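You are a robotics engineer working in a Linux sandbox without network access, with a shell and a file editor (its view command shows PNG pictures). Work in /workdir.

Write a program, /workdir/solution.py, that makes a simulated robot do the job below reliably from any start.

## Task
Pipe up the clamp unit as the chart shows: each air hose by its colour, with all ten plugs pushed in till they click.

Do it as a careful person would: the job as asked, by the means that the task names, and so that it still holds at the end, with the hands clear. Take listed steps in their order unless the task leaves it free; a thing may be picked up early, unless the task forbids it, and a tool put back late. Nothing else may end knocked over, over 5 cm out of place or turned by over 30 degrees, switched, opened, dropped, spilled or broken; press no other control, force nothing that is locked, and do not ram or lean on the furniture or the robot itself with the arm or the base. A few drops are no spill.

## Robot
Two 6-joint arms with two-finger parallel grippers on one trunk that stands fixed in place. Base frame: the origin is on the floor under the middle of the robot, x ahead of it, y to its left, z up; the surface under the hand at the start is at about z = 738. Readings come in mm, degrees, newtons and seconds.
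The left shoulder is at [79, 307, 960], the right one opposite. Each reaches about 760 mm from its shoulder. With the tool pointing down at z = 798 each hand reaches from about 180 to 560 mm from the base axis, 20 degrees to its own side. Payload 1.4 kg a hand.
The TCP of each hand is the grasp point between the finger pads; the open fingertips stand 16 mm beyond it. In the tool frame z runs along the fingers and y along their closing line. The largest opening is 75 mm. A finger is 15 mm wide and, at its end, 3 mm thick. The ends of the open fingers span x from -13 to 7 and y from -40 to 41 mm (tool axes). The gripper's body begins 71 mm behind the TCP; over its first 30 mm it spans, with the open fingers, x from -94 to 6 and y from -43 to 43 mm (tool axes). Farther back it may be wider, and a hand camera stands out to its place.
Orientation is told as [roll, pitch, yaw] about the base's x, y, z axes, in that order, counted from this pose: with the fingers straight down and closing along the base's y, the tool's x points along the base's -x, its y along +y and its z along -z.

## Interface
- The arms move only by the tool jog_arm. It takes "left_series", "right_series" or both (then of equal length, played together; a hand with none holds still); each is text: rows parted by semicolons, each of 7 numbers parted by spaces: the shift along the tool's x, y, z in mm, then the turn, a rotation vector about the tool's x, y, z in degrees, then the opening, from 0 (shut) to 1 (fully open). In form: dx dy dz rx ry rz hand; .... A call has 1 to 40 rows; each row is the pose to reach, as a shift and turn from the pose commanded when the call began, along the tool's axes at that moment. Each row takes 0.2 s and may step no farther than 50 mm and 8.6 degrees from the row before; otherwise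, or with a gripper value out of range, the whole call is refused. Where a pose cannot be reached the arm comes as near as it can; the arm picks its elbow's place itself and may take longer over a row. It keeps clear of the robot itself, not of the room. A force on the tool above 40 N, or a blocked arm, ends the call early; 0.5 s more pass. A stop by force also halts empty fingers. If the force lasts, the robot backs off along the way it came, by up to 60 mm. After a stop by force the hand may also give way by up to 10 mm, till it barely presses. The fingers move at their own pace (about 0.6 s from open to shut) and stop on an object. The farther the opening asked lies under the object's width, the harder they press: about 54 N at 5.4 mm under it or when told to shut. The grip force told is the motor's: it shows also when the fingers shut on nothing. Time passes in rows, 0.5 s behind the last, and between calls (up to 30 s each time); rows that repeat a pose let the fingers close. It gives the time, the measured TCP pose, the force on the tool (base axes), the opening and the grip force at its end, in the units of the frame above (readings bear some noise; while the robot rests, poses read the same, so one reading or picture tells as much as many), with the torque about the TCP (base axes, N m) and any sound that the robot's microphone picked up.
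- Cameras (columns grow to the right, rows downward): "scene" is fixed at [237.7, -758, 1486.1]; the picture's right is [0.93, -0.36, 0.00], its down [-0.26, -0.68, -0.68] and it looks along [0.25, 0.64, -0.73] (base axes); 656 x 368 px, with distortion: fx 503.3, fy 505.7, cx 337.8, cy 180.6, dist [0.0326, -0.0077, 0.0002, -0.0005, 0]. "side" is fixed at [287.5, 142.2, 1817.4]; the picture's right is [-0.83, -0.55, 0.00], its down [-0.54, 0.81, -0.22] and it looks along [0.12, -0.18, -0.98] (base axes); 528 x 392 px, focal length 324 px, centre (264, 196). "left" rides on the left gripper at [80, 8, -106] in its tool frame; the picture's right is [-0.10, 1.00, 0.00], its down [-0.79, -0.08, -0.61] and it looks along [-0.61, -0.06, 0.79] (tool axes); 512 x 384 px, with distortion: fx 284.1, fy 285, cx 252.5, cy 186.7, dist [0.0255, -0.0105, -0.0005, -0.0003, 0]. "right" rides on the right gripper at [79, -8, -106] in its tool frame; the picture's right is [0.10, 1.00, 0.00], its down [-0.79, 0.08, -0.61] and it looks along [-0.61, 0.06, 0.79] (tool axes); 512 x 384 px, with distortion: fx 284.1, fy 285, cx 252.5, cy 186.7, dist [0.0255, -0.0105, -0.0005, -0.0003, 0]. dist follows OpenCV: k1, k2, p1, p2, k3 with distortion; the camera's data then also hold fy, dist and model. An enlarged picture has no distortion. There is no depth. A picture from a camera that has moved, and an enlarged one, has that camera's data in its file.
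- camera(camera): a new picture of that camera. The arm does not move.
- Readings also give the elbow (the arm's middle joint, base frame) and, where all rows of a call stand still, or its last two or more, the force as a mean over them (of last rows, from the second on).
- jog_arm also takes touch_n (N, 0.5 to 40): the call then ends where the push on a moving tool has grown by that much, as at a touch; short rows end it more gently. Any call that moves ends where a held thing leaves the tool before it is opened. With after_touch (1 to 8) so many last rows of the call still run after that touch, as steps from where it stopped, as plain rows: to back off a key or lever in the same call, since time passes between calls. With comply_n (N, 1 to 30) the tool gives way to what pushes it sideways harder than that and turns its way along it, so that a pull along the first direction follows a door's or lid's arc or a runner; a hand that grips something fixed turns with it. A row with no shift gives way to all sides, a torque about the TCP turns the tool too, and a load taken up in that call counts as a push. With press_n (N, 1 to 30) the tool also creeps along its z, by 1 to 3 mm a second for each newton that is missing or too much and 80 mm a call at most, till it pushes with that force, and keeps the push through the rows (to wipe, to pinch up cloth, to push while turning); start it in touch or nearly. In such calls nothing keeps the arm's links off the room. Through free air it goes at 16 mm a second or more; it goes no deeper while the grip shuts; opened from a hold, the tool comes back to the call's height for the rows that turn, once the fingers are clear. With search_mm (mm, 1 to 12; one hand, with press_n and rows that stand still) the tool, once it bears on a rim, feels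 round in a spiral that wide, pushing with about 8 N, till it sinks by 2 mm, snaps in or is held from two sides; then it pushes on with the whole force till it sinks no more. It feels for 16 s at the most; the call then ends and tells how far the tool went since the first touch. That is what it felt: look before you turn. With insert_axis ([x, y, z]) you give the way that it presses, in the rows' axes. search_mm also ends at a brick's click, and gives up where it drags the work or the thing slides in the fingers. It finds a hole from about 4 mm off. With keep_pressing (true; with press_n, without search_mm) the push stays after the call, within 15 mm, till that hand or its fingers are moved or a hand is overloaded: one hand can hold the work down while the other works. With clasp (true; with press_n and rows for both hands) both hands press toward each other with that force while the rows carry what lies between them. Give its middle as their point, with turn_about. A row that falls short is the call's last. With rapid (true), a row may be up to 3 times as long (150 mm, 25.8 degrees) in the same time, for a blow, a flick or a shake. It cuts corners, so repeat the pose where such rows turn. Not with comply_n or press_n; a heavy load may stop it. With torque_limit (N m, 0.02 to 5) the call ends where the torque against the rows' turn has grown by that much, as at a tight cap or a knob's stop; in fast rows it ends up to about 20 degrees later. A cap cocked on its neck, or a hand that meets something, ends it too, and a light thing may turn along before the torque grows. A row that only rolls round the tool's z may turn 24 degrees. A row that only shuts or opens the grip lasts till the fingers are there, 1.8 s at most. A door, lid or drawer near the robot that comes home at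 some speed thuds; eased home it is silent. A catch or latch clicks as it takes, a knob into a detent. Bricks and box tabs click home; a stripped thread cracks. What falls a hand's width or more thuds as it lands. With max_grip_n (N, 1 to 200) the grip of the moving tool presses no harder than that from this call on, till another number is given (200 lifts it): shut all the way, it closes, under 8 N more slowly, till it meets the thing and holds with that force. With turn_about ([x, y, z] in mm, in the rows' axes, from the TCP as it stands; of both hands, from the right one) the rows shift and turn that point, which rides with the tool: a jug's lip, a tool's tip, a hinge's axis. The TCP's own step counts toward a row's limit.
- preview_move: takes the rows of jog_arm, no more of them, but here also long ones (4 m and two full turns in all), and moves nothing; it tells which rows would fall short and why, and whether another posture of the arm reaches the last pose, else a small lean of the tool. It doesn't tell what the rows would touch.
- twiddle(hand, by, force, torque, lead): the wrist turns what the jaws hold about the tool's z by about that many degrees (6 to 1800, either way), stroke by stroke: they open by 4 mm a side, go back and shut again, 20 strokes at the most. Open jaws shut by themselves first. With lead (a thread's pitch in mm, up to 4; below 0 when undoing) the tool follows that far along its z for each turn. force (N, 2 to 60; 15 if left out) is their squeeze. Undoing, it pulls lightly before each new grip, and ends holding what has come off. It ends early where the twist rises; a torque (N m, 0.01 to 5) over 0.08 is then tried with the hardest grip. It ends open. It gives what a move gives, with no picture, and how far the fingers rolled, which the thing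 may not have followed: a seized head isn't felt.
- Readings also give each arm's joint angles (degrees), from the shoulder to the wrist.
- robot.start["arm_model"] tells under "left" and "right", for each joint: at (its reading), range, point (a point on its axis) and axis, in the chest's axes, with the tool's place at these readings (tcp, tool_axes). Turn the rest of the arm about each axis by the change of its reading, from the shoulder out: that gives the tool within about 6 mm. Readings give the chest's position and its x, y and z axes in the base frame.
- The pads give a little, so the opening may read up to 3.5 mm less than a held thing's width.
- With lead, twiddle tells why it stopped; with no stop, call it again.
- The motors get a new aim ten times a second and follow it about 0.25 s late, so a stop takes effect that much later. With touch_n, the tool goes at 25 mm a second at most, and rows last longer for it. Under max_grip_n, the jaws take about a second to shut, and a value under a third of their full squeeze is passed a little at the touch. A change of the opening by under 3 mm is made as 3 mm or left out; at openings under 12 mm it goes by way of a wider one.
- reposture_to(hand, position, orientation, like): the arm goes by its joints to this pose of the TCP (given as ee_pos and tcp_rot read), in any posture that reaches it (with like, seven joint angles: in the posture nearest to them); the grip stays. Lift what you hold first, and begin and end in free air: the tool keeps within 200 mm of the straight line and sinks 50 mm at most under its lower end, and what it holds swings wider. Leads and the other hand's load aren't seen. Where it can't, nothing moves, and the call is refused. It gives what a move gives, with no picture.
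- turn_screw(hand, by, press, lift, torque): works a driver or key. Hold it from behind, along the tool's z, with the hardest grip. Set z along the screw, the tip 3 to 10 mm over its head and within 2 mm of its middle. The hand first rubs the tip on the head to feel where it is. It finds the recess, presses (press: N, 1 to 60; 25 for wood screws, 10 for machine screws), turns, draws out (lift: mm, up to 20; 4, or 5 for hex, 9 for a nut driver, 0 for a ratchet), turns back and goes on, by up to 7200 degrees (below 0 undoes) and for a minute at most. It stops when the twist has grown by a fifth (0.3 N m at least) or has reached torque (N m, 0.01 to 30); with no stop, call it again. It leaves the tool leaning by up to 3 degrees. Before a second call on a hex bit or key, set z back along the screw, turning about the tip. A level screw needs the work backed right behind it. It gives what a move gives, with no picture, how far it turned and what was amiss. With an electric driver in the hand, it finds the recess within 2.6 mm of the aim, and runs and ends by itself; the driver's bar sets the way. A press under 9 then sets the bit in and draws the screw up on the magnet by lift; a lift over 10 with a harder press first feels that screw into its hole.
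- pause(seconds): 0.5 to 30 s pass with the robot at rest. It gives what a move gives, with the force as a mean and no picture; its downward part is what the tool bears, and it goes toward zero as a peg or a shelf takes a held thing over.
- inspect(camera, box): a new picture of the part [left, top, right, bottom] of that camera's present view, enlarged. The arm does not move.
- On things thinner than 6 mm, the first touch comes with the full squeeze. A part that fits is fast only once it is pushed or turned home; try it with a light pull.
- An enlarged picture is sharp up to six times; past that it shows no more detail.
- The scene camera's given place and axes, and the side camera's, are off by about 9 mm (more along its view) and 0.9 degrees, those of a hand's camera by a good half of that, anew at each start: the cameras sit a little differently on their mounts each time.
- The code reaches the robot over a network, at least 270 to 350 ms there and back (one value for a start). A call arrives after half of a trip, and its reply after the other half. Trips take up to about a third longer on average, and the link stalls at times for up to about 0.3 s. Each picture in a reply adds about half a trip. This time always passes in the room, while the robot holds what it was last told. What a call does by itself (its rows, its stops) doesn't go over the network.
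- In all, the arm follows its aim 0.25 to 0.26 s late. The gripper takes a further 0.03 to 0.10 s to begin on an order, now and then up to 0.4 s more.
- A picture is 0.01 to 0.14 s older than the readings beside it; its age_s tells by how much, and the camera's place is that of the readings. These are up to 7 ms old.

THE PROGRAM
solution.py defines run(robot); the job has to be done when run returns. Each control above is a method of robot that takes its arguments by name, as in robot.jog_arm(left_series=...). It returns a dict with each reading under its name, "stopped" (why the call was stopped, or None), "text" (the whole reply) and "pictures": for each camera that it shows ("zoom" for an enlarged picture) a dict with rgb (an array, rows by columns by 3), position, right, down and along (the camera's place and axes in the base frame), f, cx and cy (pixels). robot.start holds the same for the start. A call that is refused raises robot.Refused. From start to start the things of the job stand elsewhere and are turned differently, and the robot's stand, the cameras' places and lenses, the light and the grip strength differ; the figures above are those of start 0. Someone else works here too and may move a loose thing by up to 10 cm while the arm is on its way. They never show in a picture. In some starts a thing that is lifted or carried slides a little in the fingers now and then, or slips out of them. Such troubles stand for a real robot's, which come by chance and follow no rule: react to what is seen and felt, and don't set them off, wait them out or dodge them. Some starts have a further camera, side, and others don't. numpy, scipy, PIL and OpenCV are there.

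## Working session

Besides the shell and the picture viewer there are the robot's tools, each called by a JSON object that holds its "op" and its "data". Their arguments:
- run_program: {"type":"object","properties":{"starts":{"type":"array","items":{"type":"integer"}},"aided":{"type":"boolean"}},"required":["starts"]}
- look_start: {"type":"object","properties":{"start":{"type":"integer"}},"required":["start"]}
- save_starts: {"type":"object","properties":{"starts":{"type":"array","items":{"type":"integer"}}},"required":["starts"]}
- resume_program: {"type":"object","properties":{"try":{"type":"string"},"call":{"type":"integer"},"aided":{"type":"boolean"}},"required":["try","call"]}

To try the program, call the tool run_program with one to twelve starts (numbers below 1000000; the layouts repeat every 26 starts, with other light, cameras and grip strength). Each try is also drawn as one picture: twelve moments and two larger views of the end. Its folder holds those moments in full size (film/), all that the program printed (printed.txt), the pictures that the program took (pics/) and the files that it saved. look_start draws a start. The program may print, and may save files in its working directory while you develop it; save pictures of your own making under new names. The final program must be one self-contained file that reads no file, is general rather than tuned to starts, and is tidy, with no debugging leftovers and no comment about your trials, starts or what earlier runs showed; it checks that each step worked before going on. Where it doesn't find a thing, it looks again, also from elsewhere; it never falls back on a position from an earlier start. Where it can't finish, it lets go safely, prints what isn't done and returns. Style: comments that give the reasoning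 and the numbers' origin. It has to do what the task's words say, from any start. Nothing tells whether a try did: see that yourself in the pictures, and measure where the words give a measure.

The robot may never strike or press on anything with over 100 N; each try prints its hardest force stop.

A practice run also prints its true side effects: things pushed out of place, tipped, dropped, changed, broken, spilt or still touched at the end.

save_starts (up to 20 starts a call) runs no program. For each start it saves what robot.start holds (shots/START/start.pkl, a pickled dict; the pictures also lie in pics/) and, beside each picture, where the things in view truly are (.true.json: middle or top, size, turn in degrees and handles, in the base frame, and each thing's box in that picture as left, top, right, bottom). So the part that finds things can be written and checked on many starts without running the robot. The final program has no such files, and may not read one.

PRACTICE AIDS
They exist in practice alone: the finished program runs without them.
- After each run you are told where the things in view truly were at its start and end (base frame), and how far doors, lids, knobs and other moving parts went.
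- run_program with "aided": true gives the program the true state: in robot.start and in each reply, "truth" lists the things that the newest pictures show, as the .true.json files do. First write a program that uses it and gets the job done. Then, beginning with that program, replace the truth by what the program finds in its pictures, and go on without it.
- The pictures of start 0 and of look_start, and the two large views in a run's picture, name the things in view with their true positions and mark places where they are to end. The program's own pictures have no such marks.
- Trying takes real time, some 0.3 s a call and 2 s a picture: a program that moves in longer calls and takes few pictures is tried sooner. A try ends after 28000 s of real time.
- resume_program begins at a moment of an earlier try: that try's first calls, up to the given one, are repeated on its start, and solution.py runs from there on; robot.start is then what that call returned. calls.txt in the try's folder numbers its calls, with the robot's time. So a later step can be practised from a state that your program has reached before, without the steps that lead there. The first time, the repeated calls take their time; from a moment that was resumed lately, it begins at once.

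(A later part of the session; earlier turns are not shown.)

```bash
cd /workdir; cat src/h_job.py
```

```text
# ---------------------------------------------------------------------------
# The job.
# ---------------------------------------------------------------------------
# An arm waits folded up: over its own shoulder, swung outwards or swung inwards.
PARKINGS = np.array([[25, -50, 122, 80, 90, 0], [-80, -25, 112, 65, 90, 0], [25, -25, 112, 65, 90, 0]], float)
LOOKOUTS = np.array([(190, -170, 10), (190, 170, 10), (190, 0, 10), (120, 330, 10), (120, -330, 10), (0, 0, 10)], float)


def is_parked(arm):
    return abs(arm.q - PARKINGS).max(1).min() < 5


class Job:
    def __init__(self, robot):
        self.robot, self.sounds = robot, set()
        self.arms = [Arm(robot, side, self.sounds) for side in ("left", "right")]
        self.fixed = [name for name in ("scene", "side") if name in robot.start["pictures"]]
        self.watchers = []                          # the fixed cameras, once posed in the unit's frame
        self.loose = {colour: [] for colour in CHART}
        self.curves = {}                            # of the hoses whose two ends are known
        self.burdens = {}                           # for each lying hose, those that lie on it
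        self.seated = set()
        self.held = None                            # the plug in hand, in the tool frame
        self.tries = collections.Counter()          # steps since a plug last went in, by kind and colour
        self.setbacks = []                          # arm, place and side of what has gone wrong

    # ----- Moving about -----

    def ends(self, colour):
        return [seated_plug(colour, port) for port in CHART[colour] if port in self.seated] + self.loose[colour]

    def anchor(self, colour):
        """A port in which this hose already sits, or None."""
        return next((port for port in CHART[colour] if port in self.seated), None)

    def obstacles(self, arm, target=None):
        """All that the arm should keep clear of, but for the plug that it is after or is setting in."""
        hard, arches, strangers, own = [], [], [], []
        for colour in CHART:
            ends, curve = self.ends(colour), self.curves.get(colour, np.zeros((0, 3)))
            soft = own if target is not None and target.colour == colour else strangers
            for plug in ends:
                if plug not in self.loose[colour]:  # next to a seated plug the hose hardly gives way
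                    hard += [plug_balls(plug), as_balls(plug.at(HOSE_END + np.array([8, 18])), HOSE_RADIUS)]
                elif plug is not target:
                    soft.append(plug_balls(plug))
            if not self.anchor(colour):             # a lying hose sags between its plugs, or can be pressed down
                soft.append(as_balls(np.c_[curve[:, :2], np.maximum(curve[:, 2] - 5, HOSE_RADIUS)], HOSE_RADIUS))
            elif soft is own:
                curve = curve if target in ends else hose_curve(ends[0], target)
                soft.append(as_balls(curve[norm(curve - target.p) > 60], HOSE_RADIUS))
            else:                                   # the top of an arch is known to about 15 mm only
                soft.append(np.c_[curve, np.interp(curve[:, 2], (70, 170), (HOSE_RADIUS + 1, 15))])
                arches += list(curve) if colour in self.finished() else []
        return Obstacles(arm, self.arms[arm is self.arms[0]], hard, arches, strangers, own,
                         target and self.anchor(target.colour), self.setbacks)

    def go(self, arm, q, load=None, extra_cost=None, pace=1.0):
        if is_parked(arm):
            arm.resync()                            # a stop of the other arm may have reset this one's command
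        path = self.obstacles(arm).path(arm.q, q, max(arm.opening, arm.width), load, extra_cost)
        if not arm.move(path, pace):
            raise Caught("the %s arm was stopped on its way" % arm.side)

    def withdraw(self, arm):
        """Feel a way out from among the arches, in steps too short to pull hard at one."""
        for _ in range(5):
            obstacles, start = self.obstacles(arm), arm.pose()[0]
            hard, _, arches = obstacles.gaps(arm.q, arm.width)
            q, way = obstacles.step_out(arm.width) if hard < 3 or arches < 15 else (None, None)
            if q is None:
                return
            if not arm.move([q], 0.3) or norm(arm.pose()[0] - arm.model.tool(q)[0]) > 20:
                self.setbacks.append((arm, start, way))

    def park(self, arm):
        """Fold the arm up where it hides least of the work from the fixed cameras."""
        x, y = grid(range(-30, 331, 40), range(-300, 301, 50))
        work = arm.model.origin + np.c_[x, y] @ arm.model.axes.T[:2]
        centres, radii = arm_balls(arm, PARKINGS, 0.0)
        hidden = 0.01 * np.arange(len(PARKINGS))
        for name in self.fixed:
            eye = self.robot.start["pictures"][name]["position"]
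            hidden += (norm(np.cross((centres - eye)[:, None], unit(work - eye)[:, None])) < radii + 10).any(2).mean(1)
        if abs(arm.q - PARKINGS[hidden.argmin()]).max() > 5:
            self.withdraw(arm)
            self.go(arm, PARKINGS[hidden.argmin()])

    # ----- Finding the unit -----

    def pose_watchers(self):
        """Pose the fixed cameras on the unit's marks. The first also tells the arms roughly where the unit is."""
        for name in self.fixed:
            camera = Camera(self.robot, name)
            whole = camera.photo()
            posed = find_unit(whole, Calibration.MIDDLE[2])
            if posed is None:
                continue
            if not self.watchers:
                for arm in self.arms:
                    arm.model.place_unit(whole, posed)
            camera.p, camera.R = posed.p, posed.R
            posed = (sight_marks(camera.photo(np.array([30, 0, BLOCK_TOP]), 380), 5) or [posed])[0]
            camera.p, camera.R = posed.p, posed.R
            self.watchers.append(camera)

    def search_unit(self, arm):
        """Look for the unit from high up: first where it is thought to be, then all over the table."""
        model = arm.model
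        places = [np.array([30, -60 * arm.sign, BLOCK_TOP]), np.array([30, -170 * arm.sign, BLOCK_TOP])]
        places += [model.to_unit(model.MIDDLE + [x, -arm.sign * y, 0]) for y in (0, 250, -200) for x in (50, -70)]
        for place in places:
            q, sight = viewpoints(self.obstacles(arm), place, (340, 400, 460))
            if len(q) == 0:
                continue
            cost = angle_between(sight, -UP) + 0.2 * abs(q - arm.q).max(1) - 4 * count_marks(arm, q)
            with contextlib.suppress(Trouble):
                self.go(arm, q[cost.argmin()])
            view = arm.photo()
            in_base = view.moved(model.origin + model.axes @ view.p, model.axes @ view.R)
            posed = find_unit(in_base, model.MIDDLE[2])
            sighting = posed and sight_marks(posed, 4)
            if sighting:
                for each in self.arms:
                    if each is arm or not (self.watchers or each.model.sightings):
                        each.model.place_unit(in_base, posed)
                model.add(arm.q, *sighting)
                return True
        return False

    def calibrate(self, arm):
        """View the unit from postures as unlike as can be, which tells the joints' errors apart."""
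        if not self.search_unit(arm):
            return
        obstacles = self.obstacles(arm)
        options = np.vstack([viewpoints(obstacles, np.array([20, y, BLOCK_TOP]), (240, 310))[0] for y in (-100, 0, 100)])
        options = options[(obstacles.gaps(options, 10.0)[0] > 50) & (count_marks(arm, options) >= 9)]
        chosen = [arm.q]
        for _ in range(min(8, len(options))):
            apart = norm((options[:, None] - chosen) * [1.5, 1.5, 1.5, 1, 1, 0.6]).min(1)
            chosen.append(options[apart.argmax()])
        del chosen[0]
        while chosen:
            with contextlib.suppress(Trouble):      # wherever the arm has got to, the view is of use
                self.go(arm, chosen.pop(int(np.argmin(abs(np.array(chosen) - arm.q).max(1)))))
            sighting = sight_marks(arm.photo(), 20)
            if sighting:
                arm.model.add(arm.q, *sighting)

    def prepare(self):
        for arm in self.arms:
            arm.opening = 0                         # shut fingers hide least of the picture
            self.park(arm)
        self.pose_watchers()
        for arm in sorted(self.arms, key=lambda arm: arm.sign * arm.model.origin[1]):
            self.calibrate(arm)
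            self.park(arm)
        self.workers = [arm for arm in self.arms if len(arm.model.sightings) >= 4]

    # ----- Finding the plugs -----

    def missing(self, colours):
        return [colour for colour in colours if len(self.ends(colour)) < 2]

    def bend(self, colour):
        """Guess how the hose runs, if both its ends are known."""
        self.curves.pop(colour, None)
        if not self.missing([colour]):
            self.curves[colour] = hose_curve(*self.ends(colour))

    def note(self, plug):
        """Keep the best fits of this colour, one for each place."""
        if any(norm(plug.p - seated_plug(plug.colour, port).p) < 16 for port in self.seated):
            return
        kept = []
        for each in sorted(self.loose[plug.colour] + [plug], key=lambda each: -each.score):
            if all(norm(each.p - better.p) > 40 for better in kept):
                kept.append(each)
        self.loose[plug.colour] = kept[:2 - len(self.seated & set(CHART[plug.colour]))]

    def measure(self, eye, plug, expected=True):
        """The plug as a new picture shows it. It has no score where the fit has merely hit on the hose's other plug."""
        view = eye.photo(plug.p, 80)
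        found = measure(view, plug.colour, plug if expected else None) or Plug(plug.colour, plug.p, plug.R)
        for other in self.ends(plug.colour):
            if port_of(other) not in (None, port_of(plug)) and off_line(view, found, other) < 16:
                found.score *= found.score > 0.75 and norm(found.p - other.p) > 60
        # A free end is often seen end on, with its collar hidden. From afar its place then tells more of its lean.
        anchor, sight = self.anchor(plug.colour), view.p - found.p
        if anchor and found.score < 0.65 and sight[2] > 200 and not port_of(found):
            usual = landed_plug(plug.colour, anchor, found.p + (LANDED_HEIGHT - found.p[2]) * sight / sight[2])
            if abs(norm(usual.p - port_top(anchor)) - LANDING) < 45 and angle_between(usual.axis, found.axis) > 25:
                found.p, found.R = usual.p, usual.R
        return found

    def scan(self, eye, colours, place, span):
        """Spot plugs round this place, and measure each in an enlarged picture of its own."""
        wide = eye.photo(place, span)
        for colour in colours:
            for rough in spot_plugs(wide, colour, 5)[:3]:
                known = [plug for plug in self.ends(colour) if plug.score > 0.72 or port_of(plug)]
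                if rough.score < 0.5 or any(off_line(wide, rough, plug) < 14 for plug in known):
                    continue
                plug = self.measure(eye, rough, expected=False)
                if plug.score > 0.52:
                    self.note(plug)

    def seen_open(self, port):
        return any(is_open(watcher.photo(port_top(port), 70), port) for watcher in self.watchers[:1])

    def confirm(self, plug):
        """The plug as the fixed cameras now see it. If they do not, it may just be hidden: then it is kept in doubt."""
        if port_of(plug):
            return Plug(plug.colour, plug.p, plug.R, 1.0 - self.seen_open(port_of(plug)))
        for watcher in self.watchers:
            found = self.measure(watcher, plug)
            if found.score > 0.55:
                return plug if off_line(watcher, plug, found) < 5 and found.score < min(0.75, plug.score) else found
        return Plug(plug.colour, plug.p, plug.R, min(plug.score, 0.5))

    def doubtful(self, colours):
        return [colour for colour in colours
                if self.missing([colour]) or any(plug.score < 0.6 for plug in self.loose[colour])]

    def survey(self, wanted):
        """Bring plugs and hoses up to date by the fixed cameras. The hands help to look for the wanted colours."""
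        for colour in CHART:
            before, self.loose[colour] = self.loose[colour], []
            for plug in map(self.confirm, before):
                if plug.score > 0:                  # a mere guess has no score
                    self.note(plug)
        for place, watcher in itertools.product(LOOKOUTS[:5], self.watchers):
            if self.doubtful(CHART):
                self.scan(watcher, self.doubtful(CHART), place, 300)
        self.search(wanted)
        for colour in CHART:
            self.bend(colour)
        lying = [colour for colour in CHART if len(self.loose[colour]) == 2 and not self.standing(colour)]
        self.burdens = {colour: [] for colour in CHART}
        if lying and self.watchers:
            view = self.watchers[0].photo(np.vstack([self.curves[colour] for colour in lying]), 100)
            self.curves.update({colour: trace_hose(view, colour, self.curves[colour]) for colour in lying})
            for lower, upper in itertools.permutations(lying, 2):
                if lies_under(view, lower, *((*self.loose[each], self.curves[each]) for each in (lower, upper))):
                    self.burdens[lower].append(upper)

    def search(self, colours):
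        """Look for missing plugs with the hand cameras, from a new place each time."""
        used, known = [np.zeros(3)], [plug.at(150) * [1, 1, 0] for colour in self.missing(colours)
                                      for plug in self.ends(colour)]
        places = LOOKOUTS[np.argsort(norm(LOOKOUTS - [150, 0, 0] - known[0]))] if known else LOOKOUTS
        for place in [*places, *places[:3]]:
            if not self.missing(colours):
                break
            for arm in sorted(self.workers, key=lambda arm: norm(arm.model.shoulder() - place)):
                self.park(self.arms[arm is self.arms[0]])
                q, sight = viewpoints(self.obstacles(arm), place, (300, 380))
                if len(q):
                    eyes = arm.model.camera(q)[0]
                    repeat = np.maximum(0, 200 - norm(eyes[:, None] - used).min(1))
                    k = (abs(angle_between(sight, -UP) - 30) + 0.2 * abs(q - arm.q).max(1) + 0.4 * repeat).argmin()
                    used.append(eyes[k])
                    arm.opening = 0
                    self.go(arm, q[k])
                    self.scan(arm, self.doubtful(colours), place, 330)
                    break

    # ----- Taking a plug -----

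    def holds(self, colour, port, extra_cost=0):
        """The least cost of setting a plug into this port, and for each arm the holds, with what they cost beyond it."""
        holds, costs = [ideal_hold(colour, slant) for slant in SLANTS], []
        for arm in self.workers:
< truncated lines 274-521 >
...ld.colour)

    def raise_hose(self, arm, high):
        """Lift what has been taken: a little, or clear of all other hoses."""
        colour = self.held.colour
        self.pull_out(arm)
        self.loose[colour] = []
        self.bend(colour)
        way = self.peeling(arm, arm.q)
        for part in (way[:1], way[1:])[:1 + high]:  # held fast, the hand pulls with a newton for some 6 mm
            if not arm.move(part, 0.3) or norm(arm.pose()[0] - arm.model.tool(part[-1])[0]) > 33:
                raise Caught("the %s hose does not come up" % colour)
        if arm.width < 1.5:
            raise Trouble("the fingers have lost the %s hose" % colour)

    def strain(self, places, axes):
        """A cost for tool poses on the way, which keeps a begun hose slack and a hanging one clear of the unit."""
        hold = self.held
        plugs, directions, anchor = places + axes @ hold.p, axes @ hold.axis, self.anchor(hold.colour)
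        cost = 30 * np.minimum(0, directions[..., 2]) ** 2
        if anchor:
            way = seated_plug(hold.colour, anchor).at(HOSE_END + 30) - plugs - (HOSE_END + 30) * directions
            apart = angle_between(np.cross(directions, -axes[..., 2]), np.cross(directions, way))
            return cost + np.maximum(0, norm(way) - 180) ** 2 / 50 + np.maximum(0, berth(hold) + 15 - apart) ** 2 / 50
        end = plugs + hanging_end(directions)       # from an upright plug it might swing round to any side
        return (cost + np.maximum(0, 25 - angle_between(directions, UP)) / 2
                + (np.maximum(0, 135 - end[..., 0]) ** 2 + np.maximum(0, 10 - end[..., 2]) ** 2) / 500)

    def lift(self, arm, height):
        p, R = arm.pose()
        q = arm.model.joints(p + height * UP, R)
        if not in_range(q, 1):                      # at the end of its reach the shoulder alone has to do
            q = arm.q + np.eye(6)[1] * height / arm.sweeps(GRIP_POINT)[1, 2]
        arm.move([q], 0.25)

    def check_hold(self, arm, ahead=0.0):
        """Measure the plug in the fingers anew. Gives the picture, which also shows that many mm ahead of its tip."""
        def prior(p, axis):
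            return np.concatenate([(p - held.p) / [4, 2, 4], (axis - held.axis) / [0.2, 0.04, 0.2]], -1)

        held = self.held
        if not 12 < arm.width < 19:
            raise Trouble("the fingers do not hold the %s plug: they are %.1f mm apart" % (held.colour, arm.width))
        view = arm.photo(held.out_of(*arm.pose()).at(-4 - ahead / 2), 48 + ahead)
        found = refit(view.moved(arm.model.camera_place, arm.model.camera_axes), held, prior)
        if found.score > min(0.55, max(0.4, held.score - 0.1)):         # else a hose hangs in front of the camera
            self.held = found
        return view

    # ----- Setting it in -----

    def choose_side(self, grasp, extra_cost):
        """Which of the SIDES of the port the hand is to lie on, for the plug as it is held."""
        held, port = self.held, grasp.port
        obstacles = self.obstacles(grasp.arm, seated_plug(held.colour, port))
        wound = winding(obstacles, held, (grasp.place, grasp.axis, grasp.side), (port_top(port), UP, SIDES))
        cost = np.where(wound < IMPOSSIBLE, setting(obstacles, held, port) + wound + extra_cost, np.inf)
        if np.isinf(cost.min()) or ((FINGER_CORNERS - held.p) @ held.axis).min() < COLLAR:
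            raise Trouble("the %s plug cannot be set in as it is held" % held.colour)
        return cost.argmin()

    def carry(self, arm, port, side, way):
        """Bring the held plug over the port. If a way is given, the free end is first set down that way from it."""
        held, foot = self.held, port_top(port) * [1, 1, 0]
        over = arm.model.joints(*tool_for(held, seated_plug(held.colour, port).p + 45 * UP, UP, side))
        keep_low = functools.partial(lifting, held)
        if way is not None:
            # The end has to bear on the table before the plug is turned upright, or the hose would swing round.
            obstacles = self.obstacles(arm, seated_plug(held.colour, port))
            low = leaning(obstacles, held, foot + 135 * way - 135 * UP, way, over)
            high = leaning(obstacles, held, foot + (LANDING - 20) * way + 10 * UP, way, low)
            self.go(arm, high, plug_balls(held), self.strain, 0.35)
            self.go(arm, low, plug_balls(held), keep_low, 0.35)
            self.loose[held.colour] = [landed_plug(held.colour, port, foot + LANDING * way)]
        self.go(arm, over, plug_balls(held), self.strain if self.anchor(held.colour) else keep_low, 0.35)
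        if norm(arm.pose()[0] - arm.model.tool(over)[0]) > 30:
            raise Trouble("the %s hose holds the hand back" % held.colour)

    def sight_port(self, arm, port):
        """Measure plug and port in one picture. Gives the way from the tip to the port's mouth."""
        gap = self.held.out_of(*arm.pose()).at(TIP)[2] - PORT_TOP
        mouth, found = find_port(self.check_hold(arm, max(gap + 14, 4)), port_top(port))
        return (mouth if found > 0.35 else port_top(port)) - self.held.out_of(*arm.pose()).at(TIP)

    def aim(self, arm, port, offset):
        """Steer the arc on which the shoulder lowers the tip through the port's mouth, with the plug upright.

        Gives the shoulder's turn that puts the tip 3 mm deep."""
        for tries in range(9):
            miss = self.sight_port(arm, port) + offset
            miss = np.r_[miss, np.degrees(np.cross(arm.pose()[1] @ self.held.axis, UP))]
            fall = arm.sweeps(self.held.at(TIP))[1]
            off_arc = np.eye(6) - np.outer(fall / fall[2], np.eye(6)[2])
            gauges = np.vstack([off_arc[:2] / 0.6, off_arc[3:5] / 1.5, np.eye(6)[2] / 5])
            errors = norm((gauges[:4] @ miss).reshape(2, 2)) / [1, 1.3]
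            if errors.max() < 1 + (tries / 6) ** 2 and -20 < miss[2] < -1:
                return (miss[2] - 3) / fall[2]
            if tries > 2 and norm(miss[:3] + 6 * UP) > 14:
                break
            arm.steer(self.held.at(TIP), miss + 6 * fall / fall[2], gauges)
        raise Trouble("something keeps the %s plug from port %s" % (self.held.colour, port))

    def enter(self, arm, port, side):
        """Set the nipple into the port. One joint alone lowers it, whose arc friction cannot bend."""
        self.check_hold(arm)
        for ahead, aside in ((0, 0), (0, 0), (1.3, 0), (-1.3, 0), (0, 1), (0, -1), (2.5, 0), (-2.5, 0)):
            hover = arm.model.joints(*tool_for(self.held, port_top(port) + (9 - TIP) * UP, UP, side))
            if not in_range(hover, 0.5) or abs(hover - arm.q).max() > 30:
                raise Trouble("the %s plug has turned too far in the fingers" % self.held.colour)
            arm.move([hover], 0.15)
            drop = self.aim(arm, port, ahead * side + aside * np.cross(UP, side) - 0.7 * UP)
            arm.creep(np.eye(6)[1] * drop, free=False)
            self.press(arm, 4)
            miss = self.sight_port(arm, port)
            if miss[2] > 2 and norm(miss[:2]) < 4:
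                return
        raise Trouble("the %s plug did not find port %s" % (self.held.colour, port))

    def press(self, arm, force, rock=0.0):
        """Bear down on the plug with this force, as straight as the room allows, and rock it sideways (in N m)."""
        for askance in np.linspace(0, 0.24, 13):
            lead, room = bear_down(arm, arm.q, self.held, force, askance)
            if room > 7:
                break
        _, R, _, axes = forward(arm.sign, arm.q)
        sway = rock * np.clip(room / 14, 0, 1) * axes @ unit(R[:, 2] * [1, 1, 0]) / STIFFNESS
        commands = arm.q + lead + np.outer(np.linspace(-1, 1, 7 if rock else 4), sway)
        excess = overreach(arm, arm.q, commands).max()
        if excess > 1.4 or room < -2:
            return False
        if excess < 1:
            return arm.play(arm.spaced(commands, 0.4))
        return arm.play(arm.spaced([commands[-2], arm.q + 0.8 * lead / excess]))    # too short to count as blocked

    def push(self, arm, port):
        """Push ever harder until the plug snaps in, then ease off so that the arm does not spring.

        Friction in the wrist can hold the plug askew, so that it binds: a stubborn one is rocked."""
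        self.sounds.discard("snap")
        refusals = 0
        for k, force in enumerate((8, 12, 16, 19, 21, 23, 25, 27, 29, 31, 34)):
            refusals += not self.press(arm, force, 0.4 * (-1) ** k * (force > 20))
            if "snap" in self.sounds or refusals == 3:
                break
        for share in (0.35, 0.1, 0):
            self.press(arm, share * force)
        depth = self.sight_port(arm, port)[2]       # 13 mm when it is home; the latch takes the last three
        if depth < (9.5 if "snap" in self.sounds else 12):
            raise Trouble("the %s plug did not click in port %s" % (self.held.colour, port))

    def set_in(self, grasp):
        """Take the held plug to its port and push it home, from another side if need be."""
        arm, colour, port = grasp.arm, grasp.colour, grasp.port
        _, extra_cost, ways = (0, 0, None) if self.anchor(colour) else self.landings(colour, port)
        self.choose_side(grasp, extra_cost)         # a hold that is of no use is best given up before the lift
        self.raise_hose(arm, high=ways is not None)
        for _ in range(3):
            self.check_hold(arm)
            k = self.choose_side(grasp, extra_cost)
            try:
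                self.carry(arm, port, SIDES[k], None if ways is None or self.loose[colour] else ways[k])
                self.enter(arm, port, SIDES[k])
                self.push(arm, port)
                self.seated.add(port)
                return
            except Trouble as trouble:
                self.setbacks.append((arm, port_top(port), SIDES[k]))
                if isinstance(trouble, Caught):
                    raise
                print(trouble)
                self.pull_out(arm)
        raise Trouble("the %s plug does not go into port %s" % (colour, port))

    def let_go(self, arm):
        """Open the fingers and draw them off the plug."""
        arm.grip(max(arm.opening, arm.width + 15))
        p, R = arm.pose()
        ways = unit(np.array([-R[:, 2] + 0.3 * UP, way_out(R), UP]))
        q = arm.model.joints(p + 45 * ways, np.tile(R, (3, 1, 1)))
        cost = self.obstacles(arm).unease(q, OPENING) + [0, 10, 40]
        if np.isfinite(cost.min()):
            arm.move([q[cost.argmin()]], 0.3)

    def handle(self, grasp, targets=None):
        """Take a hose and set its plug in. If it has no port to go to, or fails to, lay it down for a better start."""
        arm, colour, attempt = grasp.arm, grasp.colour, (grasp.arm, grasp.place, grasp.side)
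        try:
            grasp = self.approach(grasp)
            self.take(grasp)
            if grasp.port:
                self.set_in(grasp)
            else:
                self.raise_hose(arm, high=True)
                self.put_down(grasp, targets)
        except Trouble as trouble:
            print(trouble)
            self.setbacks.append(attempt)
            lifted = self.held and arm.width > 1.5 and grasp.plug not in self.loose[colour]
            if lifted and grasp.port and not isinstance(trouble, Caught):
                self.loose[colour] = []
                self.put_down(grasp, self.targets(colour))
        finally:
            if self.held and port_of(self.held.out_of(*arm.pose())):
                self.note(self.held.out_of(*arm.pose()))
            self.held = None
            self.bend(colour)
            self.let_go(arm)

    def step(self, option):
        colour = option.colour
        self.tries[type(option), colour] += 1
        if isinstance(option, Grasp):
            print("taking the %s hose to port %s with the %s arm" % (colour, option.port, option.arm.side))
            self.handle(option)
        elif isinstance(option, Shift):
            print("shifting the %s hose with the %s arm" % (colour, option.arm.side))
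            self.handle(option.grasp, option.targets)
        elif isinstance(option, Rake):
            print("drawing the %s hose nearer with the %s arm" % (colour, option.arm.side))
            self.setbacks.append((option.arm, option.place, option.side))   # counts if the hose stays put
            self.fetch(option)
        else:
            print("beginning the %s hose afresh" % colour)
            self.strike_off(colour, self.anchor(colour))

    def strike_off(self, colour, port):
        """From now on this plug counts as a loose one that stands in its port."""
        self.seated.remove(port)
        self.loose[colour].append(seated_plug(colour, port))
        self.tries.clear()

    def check_seats(self):
        """Strike off each port that the fixed camera sees empty, or whose plug it sees standing high."""
        for colour, watcher in itertools.product(CHART, self.watchers[:1]):
            for port in self.seated & set(CHART[colour]):
                view = watcher.photo(port_top(port) + 10 * UP, 70)
                if is_open(view, port) or stands_high(view, seated_plug(colour, port)):
                    print("the %s plug has come out of port %s" % (colour, port))
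                    self.strike_off(colour, port)

    def work(self):
        """Look, choose and act, until all plugs are in or 24 rounds in a row have got no farther."""
        self.prepare()
        wanted, most, idle = list(CHART), 0, 0
        while idle < 24:
            try:
                for arm in self.arms:
                    self.park(arm)
                if "pop" in self.sounds or len(self.seated) == len(PORTS):
                    self.sounds.clear()
                    self.check_seats()
                if len(self.seated) == len(PORTS):
                    return
                self.survey(wanted)
                option = self.choose()
                wanted = [option.colour] if option else list(CHART)
                if option is None:
                    idle += 3
                    del self.setbacks[::2]          # what has failed once is now worth another try
                    raise Trouble("no plug is found within reach")
                self.step(option)
            except Trouble as trouble:
                print(trouble)
            idle += 1
            if len(self.seated) > most:
                most, idle = len(self.seated), 0
                self.tries.clear()

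    def finish(self):
        for arm in self.arms:
            try:
                self.park(arm)
            except Trouble as trouble:
                print(trouble)
        left = ["%s into %s" % (colour, port) for colour in CHART for port in CHART[colour] if port not in self.seated]
        print("not done: " + ", ".join(left) if left else "all ten plugs have clicked in")


def run(robot):
    job = Job(robot)
    try:
        job.work()
    except Trouble as trouble:
        print(trouble)
    finally:
        job.finish()
```

```bash
cd /workdir; sed -n 270,525p src/h_job.py
```

```text
    def holds(self, colour, port, extra_cost=0):
        """The least cost of setting a plug into this port, and for each arm the holds, with what they cost beyond it."""
        holds, costs = [ideal_hold(colour, slant) for slant in SLANTS], []
        for arm in self.workers:
            obstacles = self.obstacles(arm, seated_plug(colour, port))
            # A hose is best begun by an arm that can set its free end down near the other port.
            far = max(0, norm(port_top(CHART[colour][0]) - arm.model.shoulder()) - 520) * (not obstacles.anchor)
            costs.append([setting(obstacles, hold, port) + extra_cost + far / 3 + abs(slant - 56) / 2
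                          for slant, hold in zip(SLANTS, holds)])
        least = min(np.min(costs), 2 * IMPOSSIBLE)
        return least, {arm: list(zip(holds, np.array(each) - least)) for arm, each in zip(self.workers, costs)}

    def finished(self):
        return frozenset(colour for colour in CHART if set(CHART[colour]) <= self.seated)

    def open_port(self, colour):
        """The port into which this hose is to go next."""
        ports = [port for port in CHART[colour] if port not in self.seated]
        return ports[0] if len(ports) == 1 else self.beginning(colour, self.finished())[1]

    def standing(self, colour):
        """Plugs that stand in a port without counting as home. No other end of their hose may be lifted."""
        return [plug for plug in self.loose[colour] if port_of(plug)]

    def grasps(self, colour):
        port = self.open_port(colour)
        extra_cost = 0 if self.anchor(colour) else self.landings(colour, port)[1]
        for arm, holds in self.holds(colour, port, extra_cost)[1].items():
            for plug in self.standing(colour) or self.loose[colour]:
                yield Grasp(self.obstacles(arm, plug), plug, holds, port)

    def lanes(self, colour):
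        """The least cost of the next port; places and axes for its plug; the costs of lying there and of going on."""
        port = self.open_port(colour)
        least, holds = self.holds(colour, port)
        surroundings = [self.obstacles(arm, seated_plug(colour, port)).without_own() for arm in self.workers]
        places, axes, crowded = lanes(surroundings[0])
        costs = [ease_of_taking(each, holds[each.arm], port, places, axes, crowded) for each in surroundings]
        return least, places, axes, crowded, np.min(costs, 0)

    def landings(self, colour, port):
        """The least cost of finishing a hose once it is begun at this port. Then, for the hand on each of the
        port's SIDES, what it costs beyond that and the way in which the free end is best set down."""
        then = copy.copy(self)
        then.seated, then.loose = self.seated | {port}, {**self.loose, colour: []}
        least, places, _, crowded, costs = then.lanes(colour)
        ways = unit((places - port_top(port)) * [1, 1, 0])
        detour = angle_between(ways, port_top(then.open_port(colour)) - port_top(port))
        # The end comes down some 10 degrees off the aim, and from a bad place it can be shifted.
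        shifted = crowded + 120 + (np.minimum(costs, IMPOSSIBLE) + 2 * angle_between(ways[:, None], ways)).min(1)
        costs = blur(np.minimum(costs, shifted), 2).ravel() + detour / 3
        # The hose runs between the fingers, which turn it at least 120 degrees away from the hand.
        costs = costs + np.maximum(0, 120 - angle_between(SIDES[:, None], ways)) ** 2 / 5
        return least + costs.min(), costs.min(1) - costs.min(), ways[costs.argmin(1)]

    def targets(self, colour, aside=False):
        """Places, axes and costs for laying down a held plug: so that the hose is easy to take, or else just aside."""
        _, places, axes, crowded, costs = self.lanes(colour)
        costs = np.minimum(costs, crowded + places[:, 0] / 4 + 300 * (not aside)) + 2 * crowded * aside
        best = np.argsort(costs)[:200]
        places, axes, costs = places[best], axes[best], costs[best]
        if self.anchor(colour):
            return places, axes, costs
        # Either end may be the one that is easy to take, but the end that is not held comes to lie less exactly.
        return np.r_[places, places + SPAN * axes], np.r_[axes, -axes], np.r_[costs, costs + 30]

    def shifts(self, colour, aside=False):
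        """Ways to lay the hose down afresh. A begun hose curves away from its plug, so it is taken nearer to that."""
        targets = self.targets(colour, aside)
        pinches = HOSE_PINCHES[:3] + PLUG_PINCHES if self.anchor(colour) else HOSE_PINCHES + PLUG_PINCHES[:1]
        for family in (pinches, BACK_PINCHES):
            shifts = [Shift(self.obstacles(arm, plug), plug, family, targets)
                      for arm in self.workers for plug in self.loose[colour]]
            yield from shifts
            if min(shift.cost for shift in shifts) < targets[2].min() + 50:
                break

    def rakes(self, colour):
        if len(self.loose[colour]) == 2:
            others = [self.curves[each] for each in CHART if each != colour and len(self.loose[each]) == 2]
            yield from (Rake(self.obstacles(arm, self.loose[colour][0]).without_own(), colour, self.curves[colour], others) for arm in self.workers)

    def options(self, colour):
        """Kinds of step that get on with this hose: for each a cost, and the steps, which are planned only if need be."""
        def shifting(each):
            return (30 if self.anchor(each) else 60) + 120 * len(self.burdens[each]) + 60 * self.tries[Shift, each]

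        if self.anchor(colour) and not self.standing(colour):
            yield 480 - 70 * (self.tries[Shift, colour] + self.tries[Grasp, colour]), [Restart(colour)]
        if self.loose[colour]:
            yield 250 * len(self.burdens[colour]), self.grasps(colour)
        if self.loose[colour] and not self.standing(colour):
            yield shifting(colour), self.shifts(colour)
            yield shifting(colour) + 90, self.rakes(colour)
        for upper in self.burdens[colour]:
            yield shifting(upper) + 20, self.shifts(upper, aside=True)

    @functools.cache
    def beginning(self, colour, done):
        """The least cost of fitting this hose next after those that are done, and the port at which to begin.

        That is the manifold's if at all possible, for from there the free end comes to rest within easy reach."""
        then = copy.copy(self)
        then.seated = {port for each in done for port in CHART[each]}
        then.loose = {each: [] for each in CHART}
        then.curves = {each: hose_curve(*then.ends(each)) for each in done}
        options = []
        for port in CHART[colour][::-1]:
            later, extra_cost, _ = then.landings(colour, port)
            options.append((then.holds(colour, port, extra_cost)[0] + later + 300 * len(options), port))
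            if options[0][0] < 600:
                break
        return min(options)

    def crowding(self, colour, done):
        """The least cost of getting at all the open ports, if this hose comes next after those that are done."""
        rest = [self.crowding(each, done | {colour}) for each in CHART if each not in done | {colour}]
        return self.beginning(colour, done)[0] + min(rest, default=0)

    def choose(self):
        """The cheapest next step. A begun hose is finished first; a new one should not wall in other ports."""
        done = self.finished()
        ranks = {colour: 0 if self.anchor(colour) or self.standing(colour) else 500 + 3 * self.crowding(colour, done)
                 for colour in CHART if colour not in done}
        kinds = [(rank + cost, steps) for colour, rank in ranks.items() for cost, steps in self.options(colour)]
        least, best = np.inf, None
        for cost, steps in sorted(kinds, key=lambda kind: kind[0]):
            for step in steps if cost < least else ():
                if step.cost < IMPOSSIBLE and cost + step.cost < least:
                    least, best = cost + step.cost, step
        return best

    def fetch(self, rake):
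        arm = rake.arm
        self.park(self.arms[arm is self.arms[0]])
        arm.opening = 0
        self.go(arm, rake.q[0])
        # Some 2 N keep the fingertips on the table, however the soft arm hangs.
        stroke = rake.q[1:-1] + push_lead(arm, rake.q[1:-1], GRIP_POINT, -2 * UP)
        if not (arm.move(stroke[:1], 0.2) and arm.move([*stroke[1:], rake.q[-1]], 0.25)):
            raise Trouble("the %s arm was stopped while it drew the %s hose" % (arm.side, rake.colour))

    def look_closely(self, arm, plug):
        """Measure a loose plug anew with the hand's camera. If it is gone, look round for it."""
        found = self.measure(arm, plug)
        if found.score < 0.48:
            if not port_of(plug):
                self.loose[plug.colour].remove(plug)
                self.scan(arm, [plug.colour], plug.p, 260)
                self.bend(plug.colour)
            raise Trouble("the %s plug is not seen where it was" % plug.colour)
        moved = norm(found.at(HOSE_END) - plug.at(HOSE_END)) > 15
        plug.p, plug.R, plug.score = found.p, found.R, found.score
        if moved or self.anchor(plug.colour):
            self.bend(plug.colour)

    def approach(self, grasp):
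        """Bring the open hand near the plug. Gives the grasp as planned anew from there."""
        arm, plug = grasp.arm, grasp.plug
        self.park(self.arms[arm is self.arms[0]])
        arm.opening = grasp.opening
        for _ in range(3):
            self.go(arm, grasp.above)
            self.look_closely(arm, plug)
            grasp = Grasp(self.obstacles(arm, plug), plug, grasp.holds, grasp.port, arm.q)
            if grasp.cost > IMPOSSIBLE:
                raise Trouble("the %s plug cannot be taken as it lies" % plug.colour)
            arm.opening = grasp.opening
            if abs(grasp.above - arm.q).max() < 12 and norm(arm.model.tool(grasp.above)[0] - arm.pose()[0]) < 14:
                break
        arm.move([grasp.q + 0.4 * (grasp.above - grasp.q)], 0.15)
        return grasp

    def take(self, grasp):
        """Steer the fingers round the plug, or round the hose behind it, by eye, and shut them."""
        arm, plug, axes = grasp.arm, grasp.plug, grasp.arm.model.tool(grasp.q)[1]
        pinch = grip_height(grasp.hold) > NECK
        # The depth between the pads matters most; across them, the fingers centre the plug.
        gauges = block_diag((axes @ grasp.hold.R).T / np.c_[[1.5, 3, 2 if grasp.port else 4]], np.eye(3) / 3)
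        for tries in range(8):
            self.look_closely(arm, plug)
            p, R = arm.pose()
            if lies_flat(plug):
                plug.R = frame_round(plug.axis * [1, 1, 0], plug.R[:, 0])
            spot = (plug.at(grip_height(grasp.hold)) - p) @ R
            miss = np.r_[R @ (spot - grasp.spot), turn_vector(axes @ R.T)]
            flees = norm(plug.p - grasp.place) > 12                     # the hand pushes it along: now or never
            if abs(gauges[:3] @ miss).max() < (3 if flees else 1 + tries / 4):
                break
            if flees or norm(miss[:3]) > 35 or tries == 7:
                raise Trouble("the fingers do not get round the %s plug" % plug.colour)
            if abs(spot[1]) > 6.5:                  # a finger would come down on it, so first line up from outside
                miss[:3] += 14 * way_out(axes)
            arm.steer(grasp.spot, miss, gauges)
        # Fingers that stand on the table have to follow it down as they shut. A hose is not to be crushed.
        lead = push_lead(arm, arm.q, GRIP_POINT, -1.5 * UP) * (grasp.grounded or pinch and lies_flat(plug))
        arm.grip(0, lead, max_grip_n=20 if pinch else 200)
        self.held = grasp.hold
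        if pinch and arm.width < 1.5:
            raise Trouble("the fingers have missed the %s hose" % plug.colour)
        if not pinch:
            self.check_hold(arm)

    def peeling(self, arm, q):
        """Postures on the arc that lifts a hose from q on, until it hangs free or, if begun, passes over the arches."""
        obstacles = self.obstacles(arm)
        p, R = arm.model.tool(q)
        along = R @ self.held.axis * [1, 1, 0]
        if self.anchor(self.held.colour):
            return [obstacles.nearly(p + on * along + up * UP, R, self.strain) for on, up in ((10, 50), (100, 140))]
        tip = np.zeros(3)
        if norm(along) < 0.3:                       # from an upright plug the hose might fall on the hand or the unit
            along, tip = heading(0), 55 * unit(np.cross(UP, R[:, 2]))
        return [obstacles.nearly(p + on * along + up * UP, turn(share * tip) @ R)
                for on, up, share in ((5, 80, 0), (45, 190, 0.5), (110, 300, 1))]

    def lay_down(self, arm, q):
        """Bring the held end of a hose down to this posture, so that the hose comes to lie straight."""
        held, way = self.held, self.peeling(arm, q)[::-1]
        self.go(arm, way[0], plug_balls(held), self.strain, 0.4)
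        if not arm.move([*way[1:], q], 0.3) or arm.pose()[0][2] > arm.model.tool(q)[0][2] + 30:
            raise Trouble("the %s hose could not be laid down" % held.colour)
        plug = held.out_of(*arm.pose())
        self.loose[held.colour] = [Plug(held.colour, plug.p, plug.R)]

    def put_down(self, grasp, targets):
        """Lay the hose in hand at the best of the targets that the arm gets to, or else back where it was taken."""
        arm = grasp.arm
        for _ in range(3):
            cost, q = laying(self.obstacles(arm, grasp.plug), grasp, self.held, *targets)
            if cost > IMPOSSIBLE:
                break
            try:
                return self.lay_down(arm, q)
            except Caught:
                raise
            except Trouble as trouble:
                print(trouble)
                plug = self.held.out_of(*arm.model.tool(q))
                self.setbacks += 2 * [(arm, plug.p, plug.R[:, 0])]
        return self.lay_down(arm, grasp.q + 0.1 * (grasp.above - grasp.q))

    def pull_out(self, arm):
        """Draw the held plug out of the port in which it may stand, no harder than it takes."""
        if port_of(self.held.out_of(*arm.pose())):
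            self.lift(arm, 50)
        for k, force in enumerate(range(10, 35, 4)):
            if not port_of(self.held.out_of(*arm.pose())):
                return
            self.press(arm, -force, 0.4 * (-1) ** k)
        self.press(arm, 0)
        raise Caught("the %s plug sticks in its port" % self.held.colour)

    def raise_hose(self, arm, high):
        """Lift what has been taken: a little, or clear of all other hoses."""
        colour = self.held.colour
```

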